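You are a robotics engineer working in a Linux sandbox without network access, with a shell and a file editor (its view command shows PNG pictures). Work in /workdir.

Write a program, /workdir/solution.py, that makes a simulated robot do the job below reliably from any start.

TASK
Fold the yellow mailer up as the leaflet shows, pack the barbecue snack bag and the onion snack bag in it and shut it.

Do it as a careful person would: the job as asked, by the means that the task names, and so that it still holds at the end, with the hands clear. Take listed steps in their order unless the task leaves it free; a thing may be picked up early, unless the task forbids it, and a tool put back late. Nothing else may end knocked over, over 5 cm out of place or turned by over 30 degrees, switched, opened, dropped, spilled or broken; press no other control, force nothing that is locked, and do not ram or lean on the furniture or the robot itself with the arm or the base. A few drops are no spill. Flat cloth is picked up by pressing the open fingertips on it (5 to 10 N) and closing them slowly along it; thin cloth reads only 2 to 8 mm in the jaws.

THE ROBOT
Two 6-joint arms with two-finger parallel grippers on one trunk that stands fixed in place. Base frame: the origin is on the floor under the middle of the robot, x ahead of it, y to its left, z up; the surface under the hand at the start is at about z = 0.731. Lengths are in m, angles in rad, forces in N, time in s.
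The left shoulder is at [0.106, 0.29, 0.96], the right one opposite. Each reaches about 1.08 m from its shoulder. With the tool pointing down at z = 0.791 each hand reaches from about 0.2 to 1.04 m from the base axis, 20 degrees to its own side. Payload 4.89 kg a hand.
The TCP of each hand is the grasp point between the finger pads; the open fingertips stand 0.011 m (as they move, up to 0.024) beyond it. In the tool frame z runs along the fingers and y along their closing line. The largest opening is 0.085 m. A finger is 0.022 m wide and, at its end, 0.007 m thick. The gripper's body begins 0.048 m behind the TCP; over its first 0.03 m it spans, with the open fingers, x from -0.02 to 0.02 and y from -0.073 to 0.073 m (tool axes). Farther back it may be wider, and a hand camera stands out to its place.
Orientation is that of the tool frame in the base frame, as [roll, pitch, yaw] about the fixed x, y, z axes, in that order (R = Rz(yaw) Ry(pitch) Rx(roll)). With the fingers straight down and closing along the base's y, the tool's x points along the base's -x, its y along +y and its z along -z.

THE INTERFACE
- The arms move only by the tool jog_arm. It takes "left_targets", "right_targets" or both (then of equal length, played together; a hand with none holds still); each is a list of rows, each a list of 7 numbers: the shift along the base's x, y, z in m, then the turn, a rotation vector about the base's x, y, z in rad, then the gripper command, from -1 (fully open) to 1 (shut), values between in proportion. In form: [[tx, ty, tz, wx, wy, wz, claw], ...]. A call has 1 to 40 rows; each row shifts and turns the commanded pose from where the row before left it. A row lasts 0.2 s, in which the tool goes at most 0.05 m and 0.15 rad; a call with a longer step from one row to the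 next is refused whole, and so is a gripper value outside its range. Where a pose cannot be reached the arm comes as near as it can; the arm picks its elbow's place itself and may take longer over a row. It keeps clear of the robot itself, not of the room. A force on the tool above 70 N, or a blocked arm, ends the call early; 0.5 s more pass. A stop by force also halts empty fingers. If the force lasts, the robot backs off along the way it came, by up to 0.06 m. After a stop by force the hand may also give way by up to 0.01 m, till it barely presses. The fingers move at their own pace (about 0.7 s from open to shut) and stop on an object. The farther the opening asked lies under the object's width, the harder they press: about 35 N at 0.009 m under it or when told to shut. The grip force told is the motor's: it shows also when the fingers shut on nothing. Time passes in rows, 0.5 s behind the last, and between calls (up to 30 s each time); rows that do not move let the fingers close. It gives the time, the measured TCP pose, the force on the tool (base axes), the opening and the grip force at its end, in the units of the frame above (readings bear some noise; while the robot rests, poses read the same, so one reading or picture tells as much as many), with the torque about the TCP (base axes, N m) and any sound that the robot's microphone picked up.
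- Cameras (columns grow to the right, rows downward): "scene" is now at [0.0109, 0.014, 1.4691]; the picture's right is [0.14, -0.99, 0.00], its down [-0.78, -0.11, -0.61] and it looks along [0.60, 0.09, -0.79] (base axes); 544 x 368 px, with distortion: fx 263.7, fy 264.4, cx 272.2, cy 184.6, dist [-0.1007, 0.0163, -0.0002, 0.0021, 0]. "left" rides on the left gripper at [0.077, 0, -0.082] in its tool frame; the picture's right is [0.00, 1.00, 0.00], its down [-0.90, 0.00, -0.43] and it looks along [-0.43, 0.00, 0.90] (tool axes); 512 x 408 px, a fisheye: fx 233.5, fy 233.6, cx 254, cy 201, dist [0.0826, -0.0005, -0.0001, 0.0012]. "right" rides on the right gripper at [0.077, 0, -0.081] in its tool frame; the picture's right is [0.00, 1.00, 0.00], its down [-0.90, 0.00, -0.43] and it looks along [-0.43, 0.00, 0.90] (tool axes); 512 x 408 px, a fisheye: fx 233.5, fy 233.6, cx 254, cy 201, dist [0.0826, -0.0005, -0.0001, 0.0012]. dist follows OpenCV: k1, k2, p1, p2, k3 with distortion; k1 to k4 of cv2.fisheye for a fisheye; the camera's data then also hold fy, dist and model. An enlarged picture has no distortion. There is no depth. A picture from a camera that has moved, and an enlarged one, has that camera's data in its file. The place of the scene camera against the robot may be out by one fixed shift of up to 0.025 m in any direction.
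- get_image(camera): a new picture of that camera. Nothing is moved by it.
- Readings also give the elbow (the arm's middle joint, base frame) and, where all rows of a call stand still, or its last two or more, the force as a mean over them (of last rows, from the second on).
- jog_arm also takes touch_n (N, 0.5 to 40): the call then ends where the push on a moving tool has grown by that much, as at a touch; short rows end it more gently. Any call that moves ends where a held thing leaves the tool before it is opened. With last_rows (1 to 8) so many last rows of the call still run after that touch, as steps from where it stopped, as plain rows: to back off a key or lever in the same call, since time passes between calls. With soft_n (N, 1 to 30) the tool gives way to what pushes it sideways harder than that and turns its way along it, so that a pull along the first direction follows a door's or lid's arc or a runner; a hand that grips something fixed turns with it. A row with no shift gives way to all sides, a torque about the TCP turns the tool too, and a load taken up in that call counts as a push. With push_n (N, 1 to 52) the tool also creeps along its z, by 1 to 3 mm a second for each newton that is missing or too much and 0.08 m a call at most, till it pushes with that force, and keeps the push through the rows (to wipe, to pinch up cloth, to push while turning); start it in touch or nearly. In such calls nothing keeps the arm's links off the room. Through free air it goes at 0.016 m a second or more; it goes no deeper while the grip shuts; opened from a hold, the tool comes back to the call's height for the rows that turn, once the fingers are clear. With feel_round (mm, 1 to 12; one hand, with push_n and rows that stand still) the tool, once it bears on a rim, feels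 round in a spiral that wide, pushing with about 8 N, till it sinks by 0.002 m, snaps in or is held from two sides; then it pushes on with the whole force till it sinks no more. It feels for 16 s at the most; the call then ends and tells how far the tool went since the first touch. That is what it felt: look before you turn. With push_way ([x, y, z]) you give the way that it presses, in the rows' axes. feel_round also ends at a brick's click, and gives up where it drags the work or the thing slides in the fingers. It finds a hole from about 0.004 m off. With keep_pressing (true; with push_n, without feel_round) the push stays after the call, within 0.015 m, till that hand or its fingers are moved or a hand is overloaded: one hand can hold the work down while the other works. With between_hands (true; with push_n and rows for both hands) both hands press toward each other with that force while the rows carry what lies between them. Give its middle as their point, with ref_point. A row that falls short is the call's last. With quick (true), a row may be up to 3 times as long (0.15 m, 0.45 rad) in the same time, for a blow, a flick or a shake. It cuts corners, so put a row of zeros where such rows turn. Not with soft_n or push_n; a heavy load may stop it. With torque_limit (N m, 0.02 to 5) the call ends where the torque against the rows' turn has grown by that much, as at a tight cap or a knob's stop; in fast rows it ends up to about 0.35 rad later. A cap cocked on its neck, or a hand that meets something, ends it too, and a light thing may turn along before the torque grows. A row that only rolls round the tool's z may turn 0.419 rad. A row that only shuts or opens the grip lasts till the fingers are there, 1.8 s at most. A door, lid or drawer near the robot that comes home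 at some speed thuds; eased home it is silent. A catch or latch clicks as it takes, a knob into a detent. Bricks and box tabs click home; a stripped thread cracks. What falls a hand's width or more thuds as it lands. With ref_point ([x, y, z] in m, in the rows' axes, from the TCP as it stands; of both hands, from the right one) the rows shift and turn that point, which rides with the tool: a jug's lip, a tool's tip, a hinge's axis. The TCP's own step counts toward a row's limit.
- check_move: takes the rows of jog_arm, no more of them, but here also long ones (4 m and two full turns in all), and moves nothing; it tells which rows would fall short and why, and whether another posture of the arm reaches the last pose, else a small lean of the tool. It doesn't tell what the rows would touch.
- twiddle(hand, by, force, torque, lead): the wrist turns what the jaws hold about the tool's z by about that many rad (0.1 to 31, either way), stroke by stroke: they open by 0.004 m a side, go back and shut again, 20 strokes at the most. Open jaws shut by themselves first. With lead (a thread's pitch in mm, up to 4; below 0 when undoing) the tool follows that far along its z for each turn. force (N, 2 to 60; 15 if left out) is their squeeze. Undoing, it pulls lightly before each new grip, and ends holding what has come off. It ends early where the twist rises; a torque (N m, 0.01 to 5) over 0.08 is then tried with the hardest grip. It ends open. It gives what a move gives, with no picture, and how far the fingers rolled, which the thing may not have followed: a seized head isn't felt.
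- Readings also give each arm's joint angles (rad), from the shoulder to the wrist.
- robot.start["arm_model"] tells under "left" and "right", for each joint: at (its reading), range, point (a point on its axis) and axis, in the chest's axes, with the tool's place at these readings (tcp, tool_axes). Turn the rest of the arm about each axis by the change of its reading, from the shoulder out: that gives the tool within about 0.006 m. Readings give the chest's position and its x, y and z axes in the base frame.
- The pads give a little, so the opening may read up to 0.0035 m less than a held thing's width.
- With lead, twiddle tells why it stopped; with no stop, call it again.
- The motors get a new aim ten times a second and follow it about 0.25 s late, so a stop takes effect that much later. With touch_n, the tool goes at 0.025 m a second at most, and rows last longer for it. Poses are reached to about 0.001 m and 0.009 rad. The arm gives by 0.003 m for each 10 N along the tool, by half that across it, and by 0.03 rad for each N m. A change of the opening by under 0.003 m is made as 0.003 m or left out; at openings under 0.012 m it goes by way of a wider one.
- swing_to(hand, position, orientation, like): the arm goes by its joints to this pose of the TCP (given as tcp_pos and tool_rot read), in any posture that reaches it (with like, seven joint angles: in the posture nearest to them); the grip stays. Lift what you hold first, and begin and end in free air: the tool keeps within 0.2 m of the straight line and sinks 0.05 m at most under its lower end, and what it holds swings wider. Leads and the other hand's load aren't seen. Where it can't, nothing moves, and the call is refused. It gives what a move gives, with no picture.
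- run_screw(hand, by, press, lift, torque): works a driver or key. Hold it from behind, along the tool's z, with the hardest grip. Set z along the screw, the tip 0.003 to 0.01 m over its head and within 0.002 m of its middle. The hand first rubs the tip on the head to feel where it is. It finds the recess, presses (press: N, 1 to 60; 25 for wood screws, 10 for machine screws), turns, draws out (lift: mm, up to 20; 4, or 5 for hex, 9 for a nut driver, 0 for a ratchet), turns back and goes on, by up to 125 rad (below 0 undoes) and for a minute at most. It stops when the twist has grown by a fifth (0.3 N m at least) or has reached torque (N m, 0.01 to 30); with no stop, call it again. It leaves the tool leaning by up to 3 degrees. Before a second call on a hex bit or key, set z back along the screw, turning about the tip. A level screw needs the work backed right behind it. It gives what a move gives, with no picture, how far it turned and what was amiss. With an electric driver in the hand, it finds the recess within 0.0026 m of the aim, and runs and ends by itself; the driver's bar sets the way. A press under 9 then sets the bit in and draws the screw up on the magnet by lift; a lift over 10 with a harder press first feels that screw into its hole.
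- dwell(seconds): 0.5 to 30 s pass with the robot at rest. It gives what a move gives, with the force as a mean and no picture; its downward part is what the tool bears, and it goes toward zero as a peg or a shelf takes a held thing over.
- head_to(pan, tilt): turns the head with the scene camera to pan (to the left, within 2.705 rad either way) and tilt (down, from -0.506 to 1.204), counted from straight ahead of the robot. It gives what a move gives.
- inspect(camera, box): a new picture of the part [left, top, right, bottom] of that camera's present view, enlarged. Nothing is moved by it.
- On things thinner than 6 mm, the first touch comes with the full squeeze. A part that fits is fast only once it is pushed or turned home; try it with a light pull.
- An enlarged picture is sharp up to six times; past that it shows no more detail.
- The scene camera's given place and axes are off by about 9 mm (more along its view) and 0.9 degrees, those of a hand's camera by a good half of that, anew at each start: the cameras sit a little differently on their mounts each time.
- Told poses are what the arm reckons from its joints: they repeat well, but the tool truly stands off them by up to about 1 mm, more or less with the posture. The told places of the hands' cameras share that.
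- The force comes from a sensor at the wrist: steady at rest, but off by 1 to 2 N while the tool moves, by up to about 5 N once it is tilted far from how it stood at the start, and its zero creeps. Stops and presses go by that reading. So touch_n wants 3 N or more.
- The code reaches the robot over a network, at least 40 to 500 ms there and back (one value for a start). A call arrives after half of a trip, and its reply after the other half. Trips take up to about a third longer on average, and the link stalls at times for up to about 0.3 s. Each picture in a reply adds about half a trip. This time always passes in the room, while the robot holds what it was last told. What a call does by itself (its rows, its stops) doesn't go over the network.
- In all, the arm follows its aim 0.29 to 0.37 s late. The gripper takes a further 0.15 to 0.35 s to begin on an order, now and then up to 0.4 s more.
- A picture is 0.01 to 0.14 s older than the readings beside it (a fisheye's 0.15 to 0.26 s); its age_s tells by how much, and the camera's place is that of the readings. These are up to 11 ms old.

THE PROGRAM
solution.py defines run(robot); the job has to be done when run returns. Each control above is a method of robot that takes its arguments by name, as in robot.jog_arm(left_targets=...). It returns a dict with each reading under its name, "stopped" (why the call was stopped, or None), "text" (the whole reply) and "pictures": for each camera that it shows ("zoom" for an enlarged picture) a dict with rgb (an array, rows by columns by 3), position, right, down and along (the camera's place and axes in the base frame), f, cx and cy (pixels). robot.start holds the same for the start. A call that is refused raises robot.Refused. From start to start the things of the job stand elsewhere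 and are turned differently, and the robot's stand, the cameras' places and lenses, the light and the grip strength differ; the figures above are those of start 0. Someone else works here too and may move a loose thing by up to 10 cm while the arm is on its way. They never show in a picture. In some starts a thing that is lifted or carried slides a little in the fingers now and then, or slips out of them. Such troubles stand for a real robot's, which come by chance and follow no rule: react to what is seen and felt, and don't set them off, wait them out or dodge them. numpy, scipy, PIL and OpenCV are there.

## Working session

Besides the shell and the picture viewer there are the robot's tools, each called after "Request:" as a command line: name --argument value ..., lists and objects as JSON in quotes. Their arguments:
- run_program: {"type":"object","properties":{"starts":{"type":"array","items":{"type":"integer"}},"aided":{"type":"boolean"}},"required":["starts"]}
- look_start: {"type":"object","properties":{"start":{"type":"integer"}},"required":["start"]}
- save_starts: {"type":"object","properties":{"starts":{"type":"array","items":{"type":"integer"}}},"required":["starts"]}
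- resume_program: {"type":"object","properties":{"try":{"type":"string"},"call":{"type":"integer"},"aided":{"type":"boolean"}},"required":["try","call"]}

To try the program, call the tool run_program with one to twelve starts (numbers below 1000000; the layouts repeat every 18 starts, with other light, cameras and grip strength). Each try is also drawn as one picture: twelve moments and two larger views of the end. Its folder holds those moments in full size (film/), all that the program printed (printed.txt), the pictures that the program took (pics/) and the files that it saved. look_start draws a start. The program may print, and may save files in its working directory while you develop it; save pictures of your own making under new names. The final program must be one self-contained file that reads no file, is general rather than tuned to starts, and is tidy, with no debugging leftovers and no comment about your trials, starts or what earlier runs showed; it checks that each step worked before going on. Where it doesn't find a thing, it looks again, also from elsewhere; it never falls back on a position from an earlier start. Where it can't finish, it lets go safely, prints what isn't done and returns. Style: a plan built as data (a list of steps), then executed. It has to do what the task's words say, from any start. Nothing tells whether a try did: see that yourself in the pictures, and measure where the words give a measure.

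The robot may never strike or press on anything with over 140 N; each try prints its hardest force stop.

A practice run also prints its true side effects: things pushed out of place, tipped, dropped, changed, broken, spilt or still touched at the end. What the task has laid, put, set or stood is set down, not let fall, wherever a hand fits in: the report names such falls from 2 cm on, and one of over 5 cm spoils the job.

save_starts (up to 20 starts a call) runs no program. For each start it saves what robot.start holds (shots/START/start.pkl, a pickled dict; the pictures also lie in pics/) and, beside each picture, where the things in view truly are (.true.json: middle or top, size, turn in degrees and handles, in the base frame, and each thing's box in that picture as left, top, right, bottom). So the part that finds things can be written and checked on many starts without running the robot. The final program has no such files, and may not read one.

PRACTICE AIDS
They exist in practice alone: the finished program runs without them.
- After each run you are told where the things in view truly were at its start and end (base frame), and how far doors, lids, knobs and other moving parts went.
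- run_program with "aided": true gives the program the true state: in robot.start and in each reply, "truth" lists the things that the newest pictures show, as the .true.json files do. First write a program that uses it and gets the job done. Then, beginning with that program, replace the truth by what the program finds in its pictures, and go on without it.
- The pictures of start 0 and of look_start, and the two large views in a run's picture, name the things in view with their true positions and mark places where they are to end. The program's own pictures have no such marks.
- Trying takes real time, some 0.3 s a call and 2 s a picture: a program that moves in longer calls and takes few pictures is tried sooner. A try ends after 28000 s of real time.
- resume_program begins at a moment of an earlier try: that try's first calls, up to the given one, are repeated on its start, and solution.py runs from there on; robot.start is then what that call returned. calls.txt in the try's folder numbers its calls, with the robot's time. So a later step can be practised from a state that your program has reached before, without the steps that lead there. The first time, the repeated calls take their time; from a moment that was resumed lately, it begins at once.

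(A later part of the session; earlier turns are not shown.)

View /workdir/pics/m.png

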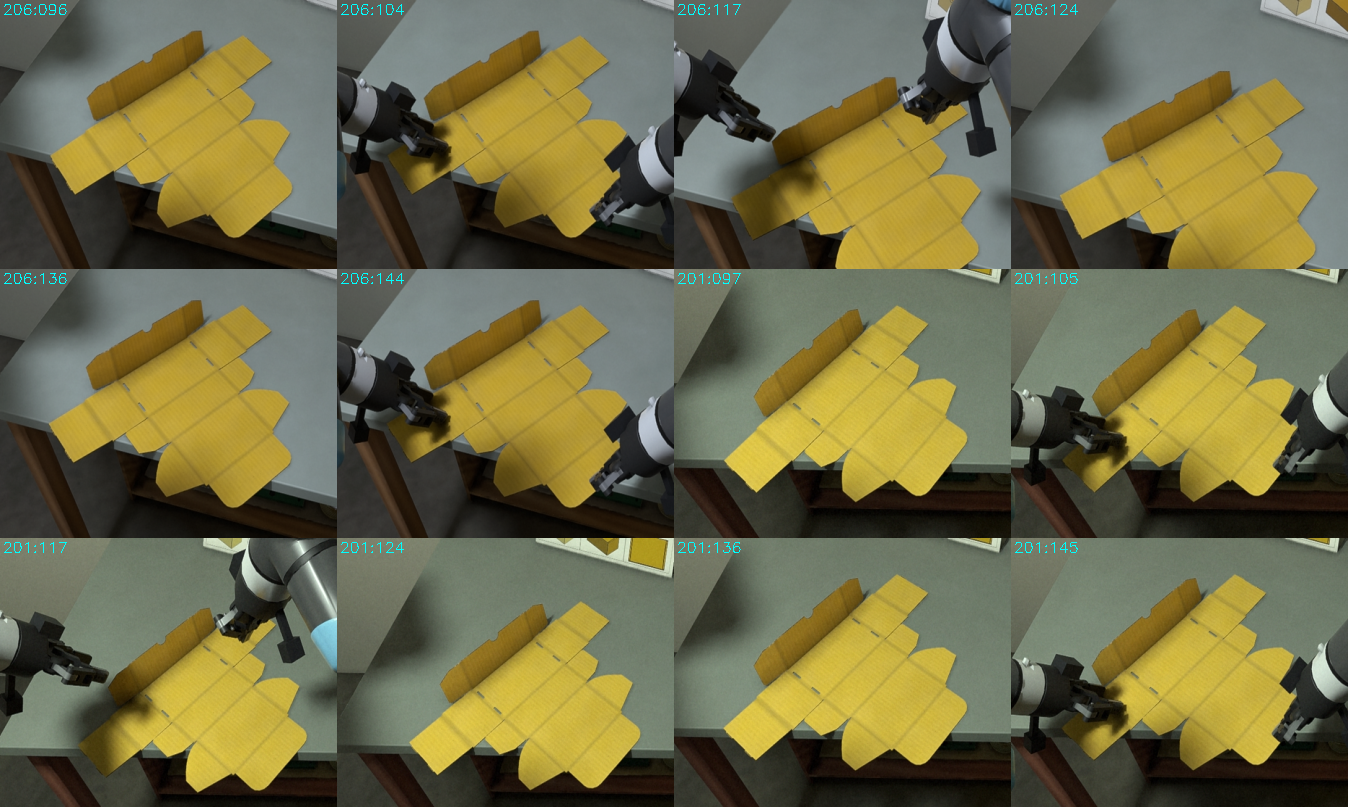

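```bash
cd /workdir && ls && wc -l src/*.py && cat src/a_geometry.py src/b_vision.py | head -520
```

```text
build.py
calib.pkl
cam.py
chk.py
close.py
d1.py
d2.py
d3.py
dev.py
dry.py
dry.sh
dry2.py
ed.py
g5.py
inbox.py
kin.py
l1.py
last.sh
lg.sh
lib0.py
mk.sh
model.py
mont.py
mp.py
old
p1.py
p2.py
paths.py
pics
runs
shots
solution.py
src
start0
sum.sh
sweeps.pkl
t1.py
t10.py
t11.py
t12.py
t13.py
t14.py
t2.py
t3.py
t4.py
t5.py
t6.py
t7.py
t8.py
t9.py
tables.pkl
top.py
tr.py
truepose.pkl
v1.py
v2.py
v3.py
z_dev.py
  353 src/a_geometry.py
  291 src/b_vision.py
  238 src/c_motions.py
  116 src/d_arms.py
  595 src/e_job.py
   96 src/f_plan.py
 1689 total
"""Folds the yellow mailer, packs the two snack bags in it and shuts it.

Lengths are in metres and angles in degrees. The mailer's frame has its origin under the middle of its
bottom, x to its right and y toward its lid; the table's frame has x along its front edge and y inward.
"""
import re
from collections import namedtuple
from contextlib import suppress
from functools import lru_cache, partial
from itertools import chain, product
from operator import itemgetter

import cv2
import numpy as np
from scipy.spatial.transform import Rotation

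HANDS = ('left', 'right')
SIDE = {-1: 'left', 1: 'right'}


class Trouble(Exception):
    """A step did not go as planned."""


# ---------------------------------------------------------------- geometry

def unit(v):
    v = np.asarray(v, float)
    return v / (np.linalg.norm(v, axis=-1, keepdims=True) + 1e-12)


def pose(p, R=np.eye(3)):
    T = np.eye(4)
    T[:3, :3], T[:3, 3] = R, p
    return T


def inverse(T):
    return pose(-T[:3, 3] @ T[:3, :3], T[:3, :3].T)


def put(T, points):
    return np.asarray(points, float) @ T[:3, :3].T + T[:3, 3]


def turned(axis, angle):
    return cv2.Rodrigues(unit(axis) * np.radians(angle))[0]


def about(point, axis, angle):
    R = turned(axis, angle)
    return pose(point - R @ point, R)


def flat(x, y, yaw=0.0, z=0.0):
    return pose([x, y, z], turned([0, 0, 1], yaw))


def yaw_of(T):
    return np.degrees(np.arctan2(T[1, 0], T[0, 0]))


def difference(A, B):
    """The shift and the rotation vector that lead from pose A to pose B."""
    return B[:3, 3] - A[:3, 3], Rotation.from_matrix(B[:3, :3] @ A[:3, :3].T).as_rotvec()


def blend(A, B, part):
    shift, turn = difference(A, B)
    return pose(A[:3, 3] + shift * part, cv2.Rodrigues(turn * part)[0] @ A[:3, :3])


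def between(keys, step):
    """Rows from key row to key row, their first column at most step apart."""
    rows = [np.array(keys[0], float)]
    for a, b in zip(keys, keys[1:]):
        rows += list(np.linspace(a, b, max(1, int(np.ceil(abs(b[0] - a[0]) / step))) + 1)[1:])
    return rows


def raised(T, height):
    return pose([0, 0, height]) @ T


def backed(T, way):
    return T @ pose([0, 0, -way])


# ---------------------------------------------------------------- the mailer

Panel = namedtuple('Panel', 'parent out crease outline')
CARD = 0.002


def die_cut():
    """The blank's panels: what each hangs on, its way outward, its crease's place and its outline."""
    def panel(parent, out, crease, outline, sx=1, sy=1):
        return Panel(parent, np.array([*out, 0.0]), crease / 1000, np.array(outline) * [sx, sy] / 1000)

    def box(x0, x1, y0, y1):
        return [(x0, y0), (x1, y0), (x1, y1), (x0, y1)]

    def arc(x, y, radius, start, end):
        return [(x + radius * np.cos(a), y + radius * np.sin(a)) for a in np.radians(np.linspace(start, end, 5))]

    ear = [(83.4, 126), (110, 124), (134.5, 109.5), (134.5, 63), (130, 58), (83.4, 57.5)]
    wing = [(77.5, 129), (90, 131), (105, 139), (122, 153), (140, 175), (140, 210), (77.5, 231)]
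    inner = [(162.6, -53.5), (232.5, -50.5), (232.5, 50.5), (162.6, 53.5)]
    flap = [(-73, 238), (73, 238)] + arc(53, 284, 20, 0, 90) + arc(-53, 284, 20, 90, 180)
    front = box(-83.4, 83.4, -56, -128)[:3] + arc(0, -128, 10, 0, 180) + [(-83.4, -128)]
    panels = {'bottom': panel(None, (0, 0), 0, box(-85.8, 85.8, -56, 56)),
              'front': panel('bottom', (0, -1), 56, front),
              'back': panel('bottom', (0, 1), 56, box(-83.4, 83.4, 56, 128)),
              'lid': panel('back', (0, 1), 128, box(-77.5, 77.5, 128, 238)),
              'flap': panel('lid', (0, 1), 238, flap)}
    for s, side in SIDE.items():
        panels[side + ' front ear'] = panel('front', (s, 0), 83.4, ear, s, -1)
        panels[side + ' back ear'] = panel('back', (s, 0), 83.4, ear, s)
        panels[side + ' outer'] = panel('bottom', (s, 0), 85.8, box(85.8, 157.8, -56, 56), s)
        panels[side + ' top'] = panel(side + ' outer', (s, 0), 157.8, box(157.8, 162.6, -54, 54), s)
        panels[side + ' inner'] = panel(side + ' top', (s, 0), 162.6, inner, s)
        panels[side + ' wing'] = panel('lid', (s, 0), 77.5, wing, s)
    return panels


PANELS = die_cut()


def panel_pose(name, angles):
    """Where the flat panel goes in the mailer's frame at these crease angles."""
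    panel = PANELS[name]
    if panel.parent is None:
        return np.eye(4)
    T = panel_pose(panel.parent, angles)
    if not angles.get(name):
        return T
    return T @ about(panel.out * panel.crease + [0, 0, CARD / 2], [panel.out[1], -panel.out[0], 0], angles[name])


def riders(name):
    """The panel and all that hang on it."""
    return [name] + [rider for other, panel in PANELS.items() if panel.parent == name for rider in riders(other)]


@lru_cache(None)
def panel_rim(name):
    """Points all round the flat panel, and which of them lie on a cut edge."""
    outline = PANELS[name].outline
    rim = np.vstack([np.linspace(a, b, int(np.linalg.norm(b - a) / 0.004) + 1, endpoint=False)
                     for a, b in zip(outline, np.roll(outline, -1, 0))])
    creased = [abs(rim @ panel.out[:2] - panel.crease) < 0.004
               for other, panel in PANELS.items() if name in (other, panel.parent)]
    return np.c_[rim, np.full(len(rim), CARD / 2)], ~np.any(creased, 0)


def place_of(state):
    """A thing's pose. Its state is a dict: its shape, x, y, z, yaw and whatever else the shape takes."""
    return flat(state['x'], state['y'], state['yaw'], state['z'])


def mailer_shape(state):
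    """A shape gives, for each flat part, its pose, its outline and its thickness."""
    M = place_of(state)
    return {name: (M @ panel_pose(name, state), panel.outline, CARD) for name, panel in PANELS.items()}


# ---------------------------------------------------------------- the bags and their holder

FLAVOURS = ('barbecue', 'onion')
BAG = (0.064, 0.026, 0.098)
PLATE = (0.09, 0.124, 0.018)
POCKET = (0.075, 0.037, 0.048)
POCKET_Y = 0.033
UPRIGHT = pose([0, 0, 0], turned([1, 0, 0], 90))


def rectangle(width, height):
    return np.array([(-1, -1), (1, -1), (1, 1), (-1, 1)]) * [width / 2, height / 2]


def block(name, T, size):
    """The top and the sides of a block that stands at T."""
    faces = {name: (T @ pose([0, 0, size[2]]), rectangle(*size[:2]), 0)}
    for i in range(4):
        side = flat(0, 0, 90 * i) @ pose([0, size[1 - i % 2] / 2, size[2] / 2]) @ UPRIGHT
        faces[f'{name} {i}'] = (T @ side, rectangle(size[i % 2], size[2]), 0)
    return faces


def pillow(name, T):
    """Slices through a bag whose middle is at T and whose faces look along z."""
    outline = rectangle(BAG[0], BAG[2])
    return {f'{name} {level}': (T @ pose([0, 0, level * BAG[1] / 2]), outline * (1 - 0.55 * level ** 2), 0)
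            for level in (-0.9, -0.6, -0.3, 0, 0.3, 0.6, 0.9)}


def pocket_pose(state, s):
    """The upright frame of the bag in pocket s, leaning as the bag does."""
    return place_of(state) @ flat(0, s * POCKET_Y) @ about([0, 0, 0.033], [1, 0, 0], state.get(('lean', s), 0))


def holder_shape(state):
    H = place_of(state)
    faces = block('plate', H, PLATE)
    for s in (-1, 1):
        faces.update(block(f'pocket {s}', H @ flat(0, s * POCKET_Y), POCKET))
    for s in state['filled']:
        faces.update(pillow(f'bag {s}', pocket_pose(state, s) @ raised(UPRIGHT, PLATE[2] + BAG[2] / 2)))
    return faces


def lying_bag_shape(state):
    return pillow('bag', raised(place_of(state), BAG[1] / 2))


# ---------------------------------------------------------------- hands and arms

def axes(z, x):
    z = unit(z)
    x = unit(x - z * (z @ x))
    return np.column_stack([x, np.cross(z, x), z])


def tool(lean_x=0, lean_y=0, camera=-90):
    """Tool axes with the wrist leaning toward +x and +y, and the camera on the given bearing."""
    lean_x, lean_y, camera = np.radians([lean_x, lean_y, camera])
    return axes([-np.tan(lean_x), -np.tan(lean_y), -1], [np.cos(camera), np.sin(camera), 0])


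def tip_length(width):
    """How far the fingertips stand beyond the TCP at this opening."""
    return np.sqrt(0.0575 ** 2 - (width / 2 - 0.0057) ** 2) - 0.0335


def finger(point, R, width=0.0, side=0):
    """The TCP pose with one fingertip (side 0: the middle of both) at the point."""
    return pose(point - R @ [0, side * (width / 2 + 0.0037), tip_length(width)], R)


def half_finger(direction, R, side):
    return abs(direction @ R[:, 0]) * 0.011 + abs(direction @ R[:, 1]) * (0.0037 if side else 0.0075)


def against(P, u, v, R, width=0.0, side=0):
    """The TCP pose with the fingertip on the outer face of the panel placed at P."""
    normal = -P[:3, 2]
    return finger(put(P, [u, v, 0]) + normal * half_finger(normal, R, side), R, width, side)


def under(P, u, v, out, R, depth):
    """The TCP pose with the shut fingers depth beyond the edge point (u, v), under the panel placed at P."""
    normal, along = -P[:3, 2], R[:, 2]
    if along @ normal <= 0:
        return against(P, u - out[0] * depth, v - out[1] * depth, R)
    away = unit(np.cross(np.cross(P[:3, :2] @ out, normal), along))
    away *= np.sign(away @ normal)
    return finger(put(P, [u, v, 0]) + along * depth + away * half_finger(away, R, 0), R)


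def handed(T, s):
    """A tool pose meant for the mailer's right side, for side s."""
    return T if s > 0 else np.diag([-1.0, 1, 1, 1]) @ T @ np.diag([1.0, -1, 1, 1])


def arm_posture(hand, poses):
    """For each tool pose, the six joint angles and the arm's course from the shoulder to the gripper."""
    mirror = np.array([1, -1 if hand == 'left' else 1, 1])
    x, z, tcp = (poses[:, :3, i] * mirror for i in (0, 2, 3))
    base, up, upper, fore = np.array([0.06, -0.42, 0.96]), np.array([0, 0, 1.0]), 0.425, 0.392

    def dot(a, b):
        return (a * b).sum(-1, keepdims=True)

    wrist = tcp - 0.242 * z
    dx, dy = (wrist - base)[:, :1], (wrist - base)[:, 1:2]
    pan = np.arctan2(dy, dx) - np.arcsin(np.minimum(1, 0.134 / np.hypot(dx, dy)))
    ahead = np.hstack([np.cos(pan), np.sin(pan), 0 * pan])
    across = np.cross(up, ahead)
    pitch = np.arctan2(-dot(z, ahead), -dot(z, up))
    link = np.cos(pitch) * ahead - np.sin(pitch) * up
    knuckle = wrist - 0.1 * link
    far, high = dot(knuckle - base, ahead), dot(knuckle - base, up)
    bend = np.arccos(np.clip((far ** 2 + high ** 2 - upper ** 2 - fore ** 2) / (2 * upper * fore), -1, 1))
    lift = np.arctan2(far, high) - np.arctan2(fore * np.sin(bend), upper + fore * np.cos(bend))
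    elbow = base + upper * (np.sin(lift) * ahead + np.cos(lift) * up)
    joints = [pan, lift, bend, lift + bend - pitch, np.arccos(np.clip(dot(z, across), -1, 1)),
              np.arctan2(dot(np.cross(x, link), z), -dot(link, x))]
    course = [base + 0.138 * across, elbow + 0.138 * across, elbow + 0.007 * across,
              knuckle - 0.127 * across, knuckle, wrist, tcp - 0.1 * z]
    return np.hstack(joints), np.stack(course, 1) * mirror


def joint_room(hand, poses):
    """About how far each tool pose lies inside the arm's reach."""
    joints, course = arm_posture(hand, poses)
    low, high = np.array([-2.9, -1.6, -9, -1.1, 0.2, -3.0]), np.array([2.9, 1.9, 2.8, 4.7, 2.92, 3.0])
    stretch = np.linalg.norm(course[:, 4] - course[:, 0], axis=1)
    return np.minimum(0.2 * np.minimum(joints - low, high - joints).min(1), 0.812 - stretch)


def within_reach(hand, T):
    """The tool pose, drawn level toward the middle of the arm's range as far as need be."""
    for _ in range(40):
        if joint_room(hand, T[None])[0] < 0.012:
            T = pose(0.01 * unit([0.5, 0.3 if hand == 'left' else -0.3, T[2, 3]] - T[:3, 3])) @ T
    return T


def detour(hand, A, B):
    """The full turn, if any, that takes the wrist round the other way from A to B, to keep it off its stop."""
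    rolls = arm_posture(hand, np.array([blend(A, B, part) for part in np.linspace(0, 1, 7)]))[0][:, 5]
    return np.round(np.diff(rolls) / (2 * np.pi)).sum() * (360 if hand == 'right' else -360)


def hand_balls(poses, width):
    """For each tool pose, balls (x, y, z, radius) that cover the gripper."""
    tip = tip_length(width)
    balls = [(0, 0, -0.085, 0.047), (0.055, 0, -0.095, 0.025), (0.083, 0, -0.094, 0.027), (-0.045, 0, -0.098, 0.028)]
    for s in (-1, 1):
        balls += [(0, s * (width / 2 + out), tip - back, radius) for out, back, radius in
                  ((0.004, 0.012, 0.012), (0.004, 0.027, 0.013), (0.015, 0.046, 0.022))]
        balls.append((0, s * (0.034 + width / 5), -0.055, 0.024))
    balls = np.array(balls)
    placed = np.c_[balls[:, :3], np.ones(len(balls))] @ poses.transpose(0, 2, 1)
    placed[..., 3] = balls[:, 3]
    return placed


def arm_balls(hand, poses):
    """For each tool pose, balls that cover the arm up to its gripper."""
    radii, counts = (0.075, 0.075, 0.068, 0.055, 0.058, 0.058, 0.045), (8, 2, 8, 3, 2, 4)
    course = np.dstack([arm_posture(hand, poses)[1], np.tile(radii, (len(poses), 1))])
    return np.hstack([np.linspace(course[:, i], course[:, i + 1], n, endpoint=False, axis=1)
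                      for i, n in enumerate(counts)])


def body_balls(hand, poses, width=0.04):
    return np.hstack([arm_balls(hand, poses), hand_balls(poses, width)])


def gaps(these, those):
    """For each pose, the least gap between two sets of balls."""
    apart = np.linalg.norm(these[:, :, None, :3] - those[:, None, :, :3], axis=-1)
    return (apart - these[:, :, None, 3] - those[:, None, :, 3]).min((1, 2))


def trunk_room(balls):
    """How far an arm keeps from the robot's crossbeam, its camera mast and its own shoulder."""
    x, y, z, radius = np.moveaxis(balls[:, 8:], -1, 0)
    beam, mast = np.hypot(np.maximum(x - 0.173, 0), np.maximum(z - 0.806, 0)), np.hypot(x + 0.09, y) - 0.033
    return min((np.minimum(beam, mast) - radius).min(), gaps(balls[:, :7], balls[:, 18:]).min() - 0.012)


# ---------------------------------------------------------------- pictures

def mount_keys(camera):
    return [(camera, i) for i in range(6)]


def sample(image, pixels):
    """The image's values at these pixels."""
    at = pixels.reshape(-1, 2).astype(np.float32)
    padded = np.resize(at, (-(-len(at) // 1024), 1024, 2))
    values = cv2.remap(image, padded, None, cv2.INTER_LINEAR, borderMode=cv2.BORDER_REPLICATE)
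    return values.reshape(-1, *image.shape[2:])[:len(at)].reshape(pixels.shape[:-1] + image.shape[2:])


def plane_grid(T, x0, x1, y0, y1, step):
    """Points of the plane z = 0 of the frame T: x along the columns, y along the rows."""
    x, y = np.meshgrid(np.arange(x0, x1, step), np.arange(y0, y1, step))
    return put(T, np.stack([x, y, 0 * x], -1))


def warmth(rgb):
    """Red over blue: low on the grey table, in light or shade, and high on card, wood and snacks."""
    return np.log((rgb[..., 0] + 6) / (rgb[..., 2] + 6))


class View:
    """A picture, its camera, the parts of the robot that may hide things in it, and the table's frame."""

    def __init__(self, camera, picture, balls, table=None):
        self.camera, self.data, self.balls, self.table = camera, picture, balls, table
        self.rgb = np.asarray(picture['rgb'], np.float32)
        self.told = pose(picture['position'], np.column_stack([picture[k] for k in ('right', 'down', 'along')]))
        self.grey = np.median(warmth(self.rgb))

    def place(self, state):
        """The camera's pose, put right by what is known of its mount."""
        error = np.array([state.get(key, 0.0) for key in mount_keys(self.camera)])
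        return self.told @ pose(error[:3], cv2.Rodrigues(np.radians(error[3:]))[0])

    def pixels(self, points, state):
        x, y, z = np.moveaxis(put(inverse(self.place(state)), points), -1, 0)
        data, k = self.data, self.data.get('dist')
        if data.get('model') == 'fisheye':
            r = np.hypot(x, y) + 1e-12
            a = np.arctan2(r, z)
            scale = a * np.polyval([*k[3::-1], 1], a * a) / r
            x, y = x * scale, y * scale
        else:
            x, y = x / np.maximum(z, 0.01), y / np.maximum(z, 0.01)
            if k is not None:
                r2 = x * x + y * y
                scale = np.polyval([k[4], k[1], k[0], 1], np.minimum(r2, 2.5))
                x, y = (x * scale + 2 * k[2] * x * y + k[3] * (r2 + 2 * x * x),
                        y * scale + k[2] * (r2 + 2 * y * y) + 2 * k[3] * x * y)
        return np.stack([data['cx'] + data['f'] * x - 0.5, data['cy'] + data.get('fy', data['f']) * y - 0.5], -1)

    def shows(self, points, state):
        """Which of the points lie in the picture, with no part of the robot before them."""
        eye = self.place(state)
        rays = points - eye[:3, 3]
        far, rays = np.linalg.norm(rays, axis=-1), unit(rays)
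        at = self.pixels(points, state)
        shown = (at > 3).all(-1) & (at < np.array(self.rgb.shape[1::-1]) - 4).all(-1) & (rays @ eye[:3, 2] > 0.55)
        for ball in self.balls:
            middle = ball[:3] - eye[:3, 3]
            if np.linalg.norm(middle) > ball[3] + 0.02:
                along = np.clip(rays @ middle, 0, far)
                shown &= middle @ middle - 2 * along * (rays @ middle) + along ** 2 > ball[3] ** 2
        return shown

    def colours(self, points, state):
        return sample(self.rgb, self.pixels(points, state))

    def table_warmth(self, state):
        """The warmth of the bits of table that the picture shows beside the thing."""
        grid = plane_grid(self.table, -0.4, 0.5, 0.04, 0.42, 0.01)
        return warmth(self.colours(grid, state))[self.shows(grid, state) & ~self.covers(grid, state)]

    def overhangs(self, points, state):
        """Which of the points are seen against the floor before the table."""
        if self.table is None:
            return np.zeros(len(points), bool)
        eye, points = (put(inverse(self.table), p) for p in (self.place(state)[:3, 3], points))
        return (points[:, 2] < eye[2]) & (points[:, 1] * eye[2] < eye[1] * points[:, 2])

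    def warm(self, rgb, state):
        """From 0 for the table's colour to 1 for the thing's."""
        return np.clip((warmth(rgb) - self.grey) / state['contrast'] * 2 - 0.5, 0, 1)

    def covers(self, points, state):
        """Which of the points have the thing in their line of sight."""
        faces = [self.pixels(put(T, outline), state) for _, T, outline in shown_faces(state, self.place(state)[:3, 3])]
        mask = cv2.dilate(filled(self.rgb.shape[:2], faces), np.ones((5, 5)))
        return sample(mask, self.pixels(points, state)) > 0

    def scale(self, point, state):
        """Pixels to the metre at that point."""
        return self.data['f'] / np.linalg.norm(point - self.place(state)[:3, 3], axis=-1)


# ---------------------------------------------------------------- finding things

def shown_faces(state, eye):
    """For each part of a thing: its name, its pose and the outline of its face toward the eye."""
    for name, (T, outline, thickness) in state['shape'](state).items():
        face = thickness if (eye - T[:3, 3]) @ T[:3, 2] > 0 else 0.0
        yield name, T, np.c_[outline, np.full(len(outline), face)]


def filled(shape, polygons):
    mask = np.zeros(shape, np.uint8)
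    for polygon in polygons:
        cv2.fillPoly(mask, [np.round(np.clip(polygon, -9999, 9999) * 16).astype(np.int32)], 1, shift=4)
    return mask


def search(view, state, span, yaws, others=(), allowed=None):
    """The place within span at which the thing's shape best covers warm colour, and how well it does."""
    step = 0.004
    eye, middle = view.place(state)[:3, 3], place_of(state)[:3, 3]
    shadows = {}
    for yaw in yaws:
        corners = [put(T, outline) - eye for _, T, outline in shown_faces({**state, 'yaw': yaw}, eye)]
        shadows[yaw] = [(eye + rays * (middle[2] - eye[2]) / rays[:, 2:] - middle)[:, :2] / step for rays in corners]
    half, span = min(150, 8 + int(max(abs(np.vstack(s)).max() for s in shadows.values()))), int(span / step)
    grid = plane_grid(pose(middle), *np.array([-span - half, span + half + 0.5] * 2) * step, step)
    shown = view.shows(grid, state)
    for other in others:
        shown &= ~view.covers(grid, other)
    warm = ((2 * view.warm(view.colours(grid, state), state) - 1) * shown).astype(np.float32)
    places = grid[half:-half, half:-half]
    mask = None if allowed is None else allowed(places).astype(np.uint8)
    found = []
    for yaw in yaws:
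        shape = filled((2 * half + 1,) * 2, [shadow + half for shadow in shadows[yaw]])
        pattern = (2.0 * shape - cv2.dilate(shape, np.ones((11, 11)))).astype(np.float32)
        _, score, _, at = cv2.minMaxLoc(cv2.matchTemplate(warm, pattern, cv2.TM_CCORR), mask)
        found.append((score / abs(pattern).sum(), yaw, *places[at[::-1]][:2]))
    score, yaw, x, y = max(found)
    return {**state, 'x': x, 'y': y, 'yaw': yaw}, score


def outline_marks(view, state):
    """Points on a thing's silhouette: their parts, their places on these, their pixels and normals."""
    names, spots, points, ahead, polygons = [], [], [], [], []
    for name, T, outline in shown_faces(state, view.place(state)[:3, 3]):
        ring = []
        for a, b in zip(outline, np.roll(outline, -1, 0)):
            n = int(np.linalg.norm(b - a) / 0.005) + 1
            along = a + (b - a) * (np.arange(n)[:, None] + 0.5) / n
            ring += [a, *along]
            names += [name] * n
            spots.append(along)
            points.append(put(T, along))
            ahead.append(put(T, along + unit(b - a) * 0.001))
        polygons.append(view.pixels(put(T, ring), state))
    spots, points, ahead = np.vstack(spots), np.vstack(points), np.vstack(ahead)
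    at = view.pixels(points, state)
    normals = unit((view.pixels(ahead, state) - at)[:, ::-1] * [1, -1])
    mask = filled(view.rgb.shape[:2], polygons).astype(np.float32)
    aside = normals[:, None] * np.array([2, 3.5, 5])[:, None]
    plus, minus = (sample(mask, at[:, None] + s * aside).mean(1) for s in (1, -1))
    keep = (abs(plus - minus) > 0.9) & view.shows(points, state) & ~view.overhangs(points, state)
    normals *= np.sign(minus - plus)[:, None]
    return np.array(names)[keep], spots[keep], at[keep], normals[keep], view.scale(points[keep], state)
```

```bash
cd /workdir && sed -n 165,291p src/b_vision.py; cat src/c_motions.py
```

```text
    return np.array(names)[keep], spots[keep], at[keep], normals[keep], view.scale(points[keep], state)


def warm_edges(view, at, normals, reach, state):
    """How many pixels out from each mark the warm colour ends (nan where it does not)."""
    steps = np.arange(-np.ceil(reach.max()) - 4, np.ceil(reach.max()) + 4.1, 0.5)
    lines = at[:, None] + steps[:, None] * normals[:, None]
    beside = (normals[:, ::-1] * [1, -1])[:, None]
    rgb = np.mean([sample(view.rgb, lines + k * beside) for k in (-1, 0, 1)], 0)
    drop = cv2.filter2D(view.warm(rgb, state), -1, np.array([[1.0] * 6 + [0] * 3 + [-1.0] * 6]) / 6)
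    best = np.argmax(drop * (1 - 0.4 * (steps / reach[:, None]) ** 2) * (abs(steps) <= reach[:, None]), 1)
    rows = np.arange(len(at))
    excess = rgb[..., 0] - np.exp(view.grey) * rgb[..., 2]
    slope = np.maximum(-np.gradient(excess, axis=1), 0) ** 2 * (abs(steps - steps[best][:, None]) <= 2.5)
    return np.where(drop[rows, best] > 0.4, slope @ steps / (slope.sum(1) + 1e-9), np.nan)


def solve(misses, state, start, spreads):
    """One robust Gauss-Newton step on the keys of spreads, which hold them near their values in start."""
    keys, spread = list(spreads), np.array(list(spreads.values()), float)
    miss = misses(state)
    nudged = [{**state, k: state.get(k, 0.0) + 1e-3 * spreads[k]} for k in keys]
    slopes = np.column_stack([(misses(trial) - miss) / 1e-3 for trial in nudged])
    drift = np.array([state.get(k, 0.0) - start.get(k, 0.0) for k in keys]) / spread
    step = np.zeros(len(keys))
    for _ in range(4):
        weighted = slopes.T / (1 + (miss + slopes @ step) ** 2)
        step = -np.linalg.solve(weighted @ slopes + np.eye(len(keys)), weighted @ miss + drift)
    return {**state, **{k: state.get(k, 0.0) + d for k, d in zip(keys, step * spread)}}


def fit(views, state, spreads, reaches=(0.02, 0.014, 0.009, 0.006, 0.004, 0.003)):
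    """Fits the keys of spreads to the thing's edges; also tells, mark by mark, whether they fit."""
    start = state
    for reach in reaches:
        seen, fits = [], []
        for view in views:
            parts, spots, at, normals, scale = outline_marks(view, state)
            if len(at):
                offsets = warm_edges(view, at, normals, np.maximum(reach * scale, 2.5), state)
                ok = np.isfinite(offsets)
                seen.append((view, parts[ok], spots[ok], (at + offsets[:, None] * normals)[ok],
                             (normals / np.maximum(0.2 * reach * scale, 0.5)[:, None])[ok]))
                fits += list(abs(np.nan_to_num(offsets, nan=99)) < np.maximum(0.0025 * scale, 1.2))

        def misses(trial):
            shape = trial['shape'](trial)
            out = [np.zeros(0)]
            for view, parts, spots, edges, normals in seen:
                points = np.zeros_like(spots)
                for name in set(parts):
                    points[parts == name] = put(shape[name][0], spots[parts == name])
                out.append(((view.pixels(points, trial) - edges) * normals).sum(1))
            return np.concatenate(out)

        state = solve(misses, state, start, spreads)
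    return state, np.array(fits, bool)


def hidden(points, eye, shape):
    """Which of the points lie behind a part of the shape."""
    behind = np.zeros(len(points), bool)
    for T, outline, _ in shape.values():
        start, ends = put(inverse(T), eye), put(inverse(T), points)
        crossings = (start + (ends - start) * start[2] / (start[2] - ends[:, 2:] + 1e-12))[:, :2]
        inside = ((crossings > outline.min(0)) & (crossings < outline.max(0))).all(1)
        behind |= inside & (ends[:, 2] * np.sign(start[2]) < -0.004)
    return behind


def edge_strength(view, state, shape, name):
    """For the points in sight on a panel's cut edges: from 0 on plain colour to 1 on a sharp line."""
    rim, cut = panel_rim(name)
    points = put(shape[name][0], rim)
    at = view.pixels(points, state)
    along = unit(np.roll(at, -1, 0) - np.roll(at, 1, 0))
    lines = at[:, None] + np.arange(-2, 2.1)[:, None] * (along[:, ::-1] * [1, -1])[:, None]
    light = np.log(np.array([sample(view.rgb, lines + k * along[:, None]) for k in (-2, 0, 2)]) + 20)
    sharp = np.ptp(light.mean(0), axis=1).max(1) - np.ptp(light.mean(2), axis=0).max(1)
    in_sight = view.shows(points, state) & ~hidden(points, view.place(state)[:3, 3], shape)
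    return np.clip(sharp / 0.15, 0, 1)[cut & in_sight]


def misfits(view, state):
    """How many marks on a thing's silhouette have no edge near them."""
    _, _, at, normals, scale = outline_marks(view, state)
    return np.isnan(warm_edges(view, at, normals, np.maximum(0.004 * scale, 2.5), state)).sum() if len(at) else 0


def crease_angle(views, state, name):
    """The angle at which the silhouette, and the cut edges of a panel and its riders, best match the pictures."""
    # The lid stops at the rim, and there it hides all its cut edges.
    angles, edged = (np.arange(-24, 91, 3), []) if name == 'lid' else (np.arange(-24, 121, 3), riders(name))

    def match(trial):
        shape = mailer_shape(trial)
        return sum(sum((edge_strength(view, state, shape, panel) - 0.5).sum() for panel in edged)
                   - 0.6 * misfits(view, trial) for view in views)

    matches = np.array([match({**state, name: angle}) for angle in angles])
    weights = np.exp((matches - matches.max()) / 6) * (abs(angles - angles[matches.argmax()]) < 10)
    return fit(views, {**state, name: np.average(angles, weights=weights)}, {name: 2}, (0.012, 0.006, 0.003))[0][name]


def find_table(view, state, near=None):
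    """The table's frame, from the step in brightness at its front edge."""
    def steps(frame, y0, y1, pitch):
        ys, xs = np.arange(y0, y1, pitch), np.arange(-0.42, 0.42, 0.01)
        grid = put(frame, np.stack(np.meshgrid(xs, ys, 0), -1)[:, :, 0])
        shown = view.shows(grid, state) & ~view.covers(grid, state)
        light, paired = np.log(view.colours(grid, state)[..., 2] + 30), shown[2:] & shown[:-2]
        rise = np.clip(light[2:] - light[:-2], -0.3, 0.3) * paired
        return ys[1:-1], rise.sum(1) / np.maximum(paired.sum(1), 25)

    if near is None:
        frames, band = [place_of({**state, 'yaw': yaw}) for yaw in np.arange(-130, -50, 0.5)], (-0.4, 0, 0.004)
    else:
        frames, band = [near @ flat(0, 0, turn) for turn in np.arange(-3, 3, 0.1)], (-0.07, 0.07, 0.002)
    frame = max(frames, key=lambda frame: (np.maximum(steps(frame, *band)[1], 0) ** 3).sum())
    ys, rise = steps(frame, *band)
    # The top's front face gives two steps; the edge is the inner one.
    peaks = (rise > 0.3 * rise.max()) & (rise >= np.roll(rise, 1)) & (abs(ys - ys[rise.argmax()]) < 0.025)
    if rise.max() < 0.08:
        raise Trouble("the table's edge is not to be seen")
    return frame @ flat(0, ys[peaks].max())


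# ---------------------------------------------------------------- motions, in the mailer's frame
# Each function takes the crease angles and gives a list of moves, the first of them through free air.
# Card springs back, so a panel is folded well past its goal and kept there for some seconds.

Move = namedtuple('Move', 'paths widths speed wait press holds', defaults=[{}, 0.2, 0, 0, False])


def move(hand, path=(), width=None, **how):
    """A move of one hand. At its end it may wait, press down with a force, or have to hold something."""
    widths = {} if width is None else {hand: np.atleast_1d(width)}
    return Move({hand: np.reshape(path, (-1, 4, 4))}, widths, **how)


def together(first, second):
    return first._replace(paths={**first.paths, **second.paths}, widths={**first.widths, **second.widths})


def on_side(s, *motions):
    """Motions written for work on the right side, for side s."""
    other = dict(zip(HANDS, HANDS[::s]))

    def mirrored(motion, angles):
        angles = {re.sub('left|right', lambda side: other[side[0]], name): angles[name]
                  for name in PANELS if name in angles}
        return [m._replace(paths={other[hand]: handed(path, s) for hand, path in m.paths.items()},
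                           widths={other[hand]: widths for hand, widths in m.widths.items()}) for m in motion(angles)]

    return [partial(mirrored, motion) for motion in motions]


def pin(hand, T, width, force, via):
    return [move(hand, [*via, backed(raised(T, 0.008), 0.035)], width), move(hand, raised(T, 0.008), speed=0.08),
            move(hand, raised(T, -0.004), speed=0.03, press=force)]


def grasp(hand, T, width, way, via=()):
    return [move(hand, [*via, backed(T, way)], width), move(hand, T, speed=0.12),
            move(hand, width=0, wait=0.4, holds=True)]


def release(hand, T, way):
    return [move(hand, width=0.036, wait=0.4), move(hand, backed(T, way))]


def overfold(hand, place, keys, back_to, way, via=()):
    """Pushes a small panel through the key rows (its angle first), and lets it spring back."""
    rows = between(keys, 12)
    path = [place(*row) for row in rows]
    home = [T for T, row in zip(path, rows) if row[0] > back_to][::-1]
    return [move(hand, [*via, backed(path[0], way)], 0), move(hand, path[0], speed=0.15),
            move(hand, path, speed=0.1, wait=5), move(hand, [*home, backed(home[-1], way)])]


FRONT_PIN = finger([-0.04, 0.068, 0.005], tool(-30, 0, 180), 0.05)
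BACK_PIN = finger([-0.146, -0.015, 0.007], tool(-36, 0, 180), 0.05)
RIM_PIN = finger([0.0903, -0.012, 0.0714], tool(35, 0, 0), 0.04)


def pin_for_front(angles):
    return pin('left', FRONT_PIN, 0.05, 18, [raised(FRONT_PIN, 0.12)])


def raise_front(angles):
    """Lifts the front wall where it overhangs the table."""
    R = tool(20, -28, 0)
    lifting = [under(panel_pose('front', {'front': a}), 0.055, -0.128, (0, -1), R, 0.02) for a in range(0, 61, 6)]
    pushing = [against(panel_pose('front', {'front': a}), 0.05, -0.108, R) for a in np.linspace(66, 156, 12)]
    outside = pose([0, -0.022, 0]) @ lifting[0]
    return [move('right', [raised(outside, 0.14), raised(outside, 0.06)], 0), move('right', outside, speed=0.07),
            move('right', lifting, speed=0.08), move('right', pushing, speed=0.1, wait=6),
            move('right', [*pushing[:0:-1], backed(pushing[1], 0.1)]), move('left', backed(FRONT_PIN, 0.16))]


def pin_for_back(angles):
    return pin('right', BACK_PIN, 0.05, 18, [raised(BACK_PIN, 0.12)])


def raise_back(angles):
    """Lifts the tuck flap where it overhangs the table, and works down the lid to the back wall."""
    def lifting(a, depth):
        return under(panel_pose('back', {'back': a}), -0.04, 0.304, (0, 1), tool(20, 30 + a * 24 / 35, 75), depth)

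    def pushing(a, u, v, *lean):
        return against(panel_pose('back', {'back': a}), u, v, tool(*lean))

    keys = [(40, -0.04, 0.271, 20, 54, 75), (50, -0.035, 0.251, 18, 54, 76), (65, -0.03, 0.206, 15, 52, 78),
            (80, -0.03, 0.156, 12, 50, 80), (92, -0.03, 0.114, 10, 45, 82), (150, -0.03, 0.11, 5, 25, 86)]
    home = [pushing(*row) for row in between([keys[-1], (74, -0.03, 0.112, 10, 48, 82)], 8)]
    outside, inside = (raised(lifting(0, depth), -0.004) for depth in (-0.02, 0.026))
    return [move('left', [raised(outside, 0.14), raised(outside, 0.05)], 0),
            move('left', [outside, inside], speed=0.07),
            move('left', [lifting(a, 0.026 + a * 0.0001) for a in range(0, 36, 5)], speed=0.1),
            move('left', [pushing(*row) for row in between(keys, 4)], speed=0.1, wait=6),
            move('left', [*home, backed(home[-1], 0.1), finger([0, 0.25, 0.25], tool(0, 30, 100))]),
            move('right', raised(BACK_PIN, 0.13))]


def front_grip(angle, x, lean, camera):
    return panel_pose('front', {'front': angle - 90}) @ finger([x, -0.056, 0.036], tool(lean, 0, camera))


FRONT_HOLD = front_grip(87, -0.035, -25, 180)


def hold_front(angles):
    T = front_grip(angles['front'], -0.035, -25, 180)
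    return grasp('left', T, 0.045, 0.07, [backed(T, 0.15)]) + [move('left', FRONT_HOLD, speed=0.05)]


def fold_front_ear(angles):
    def place(a, u, *lean):
        return against(panel_pose('right front ear', {'front': 86, 'right front ear': a}), u, -0.098, tool(*lean))

    keys = [(-30, 0.1214, 20, -20, 0), (0, 0.1214, 20, -20, 0), (90, 0.1214, 25, 0, -10), (148, 0.1194, 25, 12, -20)]
    return overfold('right', place, keys, 65, 0.12) + release('left', FRONT_HOLD, 0.13)


def lid_grip(angle, height):
    return panel_pose('back', {'back': angle - 90}) @ finger([-0.058, 0.056, height], tool(-50, 0, 180))


def hold_lid(angles, height=0.15):
    """Takes the lid by its left wing and sets it upright."""
    upright = [lid_grip(a, height) for a in np.linspace(angles['back'], 90, 4)]
    return grasp('left', upright[0], 0.06, 0.09, [backed(upright[0], 0.12)]) + [move('left', upright, speed=0.08)]


def fold_back_ear(angles):
    def place(a, u, v, *lean):
        return against(panel_pose('right back ear', {'back': 89, 'right back ear': a}), u, v, tool(*lean))

    keys = [(-25, 0.1224, 0.096, 45, 10, 0), (0, 0.1224, 0.096, 45, 6, 0), (45, 0.1224, 0.098, 44, -12, -5),
            (90, 0.1214, 0.101, 35, -19, -25), (125, 0.1204, 0.102, 26, -20, -45), (153, 0.1184, 0.102, 18, -24, -60)]
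    return overfold('right', place, keys, 65, 0.1) + release('left', lid_grip(90, 0.15), 0.12)


def roll_side(angles):
    """Tips the mailer to get under its side panel, rolls that over the ears and presses its tabs home."""
    def panel(a, rolled=0):
        return panel_pose('right inner', {'right outer': a, 'right top': rolled / 2, 'right inner': rolled / 2})

    def lifting(a):
        return under(panel(a), 0.2325, 0, (1, 0), tool(33), 0.022)

    def pushing(a, rolled, u, lean):
        return against(panel(a, rolled), u, -0.008, tool(lean), 0.055, 1)

    def astride(width, z):
        return finger([0.0875 - width / 2, -0.004, z], tool(), width)

    heel = -0.0858 if angles.get('left outer', 0) > 45 else -0.2325
    level = lid_grip(90, 0.15)
    tipped = about([heel, 0, 0], [0, -1, 0], np.degrees(0.045 / (0.2325 - heel))) @ level
    outside, aside = pose([0.035, 0, 0]) @ lifting(12), finger([0.17, -0.03, 0.17], tool(15))
    widths = np.linspace(0.051, 0.007, 12)
    rolling = [move('right', raised(outside, 0.12), 0), move('left', tipped, speed=0.06, holds=True),
               move('right', outside, speed=0.08), move('right', lifting(12), speed=0.07),
               together(move('right', lifting(20), speed=0.07), move('left', level)),
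               move('right', [lifting(a) for a in range(25, 51, 5)], speed=0.1),
               move('right', pushing(64, 0, 0.205, 33), 0.055, speed=0.03),
               move('right', [pushing(*row) for row in between([(64, 0, 0.205, 33), (90, 0, 0.2, 28)], 5)], speed=0.1),
               move('right', [pushing(90, *row) for row in between([(0, 0.2, 28), (90, 0.205, 0)], 8)], speed=0.08)]
    if angles.get('right outer', 0) > 70 and angles['right top'] + angles['right inner'] > 140:
        rolling = [move('right', [aside, astride(0.055, 0.12)], 0.055)]
    return [*rolling, move('right', [astride(0.055, 0.066), astride(0.055, 0.025)], speed=0.06),
            move('right', [astride(width, 0.025) for width in widths], widths),
            move('right', width=0.02), move('right', width=0, wait=2), move('right', width=0.025),
            move('right', astride(0.008, 0.085)), move('right', width=0),
            move('right', astride(0.008, 0.07), speed=0.025, wait=0.4, press=13),
            move('right', [astride(0.008, 0.11), aside]), *release('left', level, 0.12)]


def wing_place(a, u, v, *lean):
    return against(panel_pose('right wing', {'back': 90, 'right wing': a}), u, v, tool(*lean))


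def hold_lid_low(angles):
    return hold_lid(angles, 0.135)


def fold_first_wing(angles):
    keys = [(-25, 0.1235, 0.19, 20, 5), (0, 0.1235, 0.19, 20, 3),
            (90, 0.1235, 0.19, 20, -12), (156, 0.1215, 0.19, 15, -24)]
    return overfold('right', wing_place, keys, 65, 0.1) + release('left', lid_grip(90, 0.135), 0.12)


def fold_flap(angles):
    def place(a):
        return against(panel_pose('flap', {'back': 90, 'flap': a}), 0.025, 0.284, tool(22))

    via = [finger([0.1, 0.02, 0.29], tool(22))]
    return overfold('right', place, [(-20,), (118,)], 50, 0.055, via) + release('left', lid_grip(90, 0.135), 0.12)


def flap_grip(angle):
    R = axes([-0.64, -0.77, 0], [0.77, -0.64, 0])
    return panel_pose('flap', {'back': 90, 'flap': angle}) @ finger([0.03, 0.272, 0.001], R)


def hold_flap(angles):
    via = [finger([0.12, -0.04, 0.27], tool(40, -30, -45))]
    return grasp('right', flap_grip(angles['flap']), 0.035, 0.08, via)


def fold_second_wing(angles):
    keys = [(-25, 0.1235, 0.184, 30, 5, -90), (0, 0.1235, 0.184, 30, 0, -90), (45, 0.1235, 0.184, 38, -15, -75),
            (90, 0.1235, 0.184, 42, -32, -60), (125, 0.1225, 0.184, 42, -45, -55), (157, 0.1215, 0.184, 36, -52, -60)]
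    return (overfold('left', lambda *row: handed(wing_place(*row), -1), keys, 65, 0.1)
            + release('right', flap_grip(angles['flap']), 0.1))


def pin_rim(angles):
    return pin('right', RIM_PIN, 0.04, 11, [finger([0.18, -0.07, 0.2], tool(35, -10, 0)), backed(RIM_PIN, 0.08)])


def shut_lid(angles):
    """One finger leads the lid down while the other keeps the flap bent, till that is behind the front wall."""
    def on_lid(a, v, lean, width):
        R = tool(0, -lean, 180)
        point = put(panel_pose('lid', {'back': 90, 'lid': a}), [-0.015, v, 0])
        return finger(point - R[:, 1] * width / 2, R, width)

    def astride(a, width=0.046, flap=116):
        short = width * np.cos(np.radians(180 - flap - 0.73 * a)) / np.sin(np.radians(flap))
        return a, 0.2395 - short, 0.27 * a, width

    leading = [on_lid(*astride(a)) for a in np.linspace(0, 63, 16)]
    opening = np.linspace(astride(63), (67, 0.191, 14, 0.075), 7)
    pressing = [on_lid(*row) for row in between([opening[-1], (91, 0.196, 0, 0.075)], 6)]
    watching = finger([0.12, -0.012, 0.19], tool(15, 0, 0))
    return [move('left', [finger([-0.17, 0, 0.29], tool(-10, 0, -150)), raised(leading[0], 0.09)], 0.046),
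            move('left', leading, speed=0.05),
            move('left', [on_lid(*row) for row in opening], opening[:, 3], speed=0.05),
            move('left', pressing, speed=0.025, press=5), move('left', wait=4),
            move('left', [raised(pressing[-1], 0.08), handed(watching, -1)], speed=0.08),
            move('right', [backed(RIM_PIN, 0.06), watching])]
```

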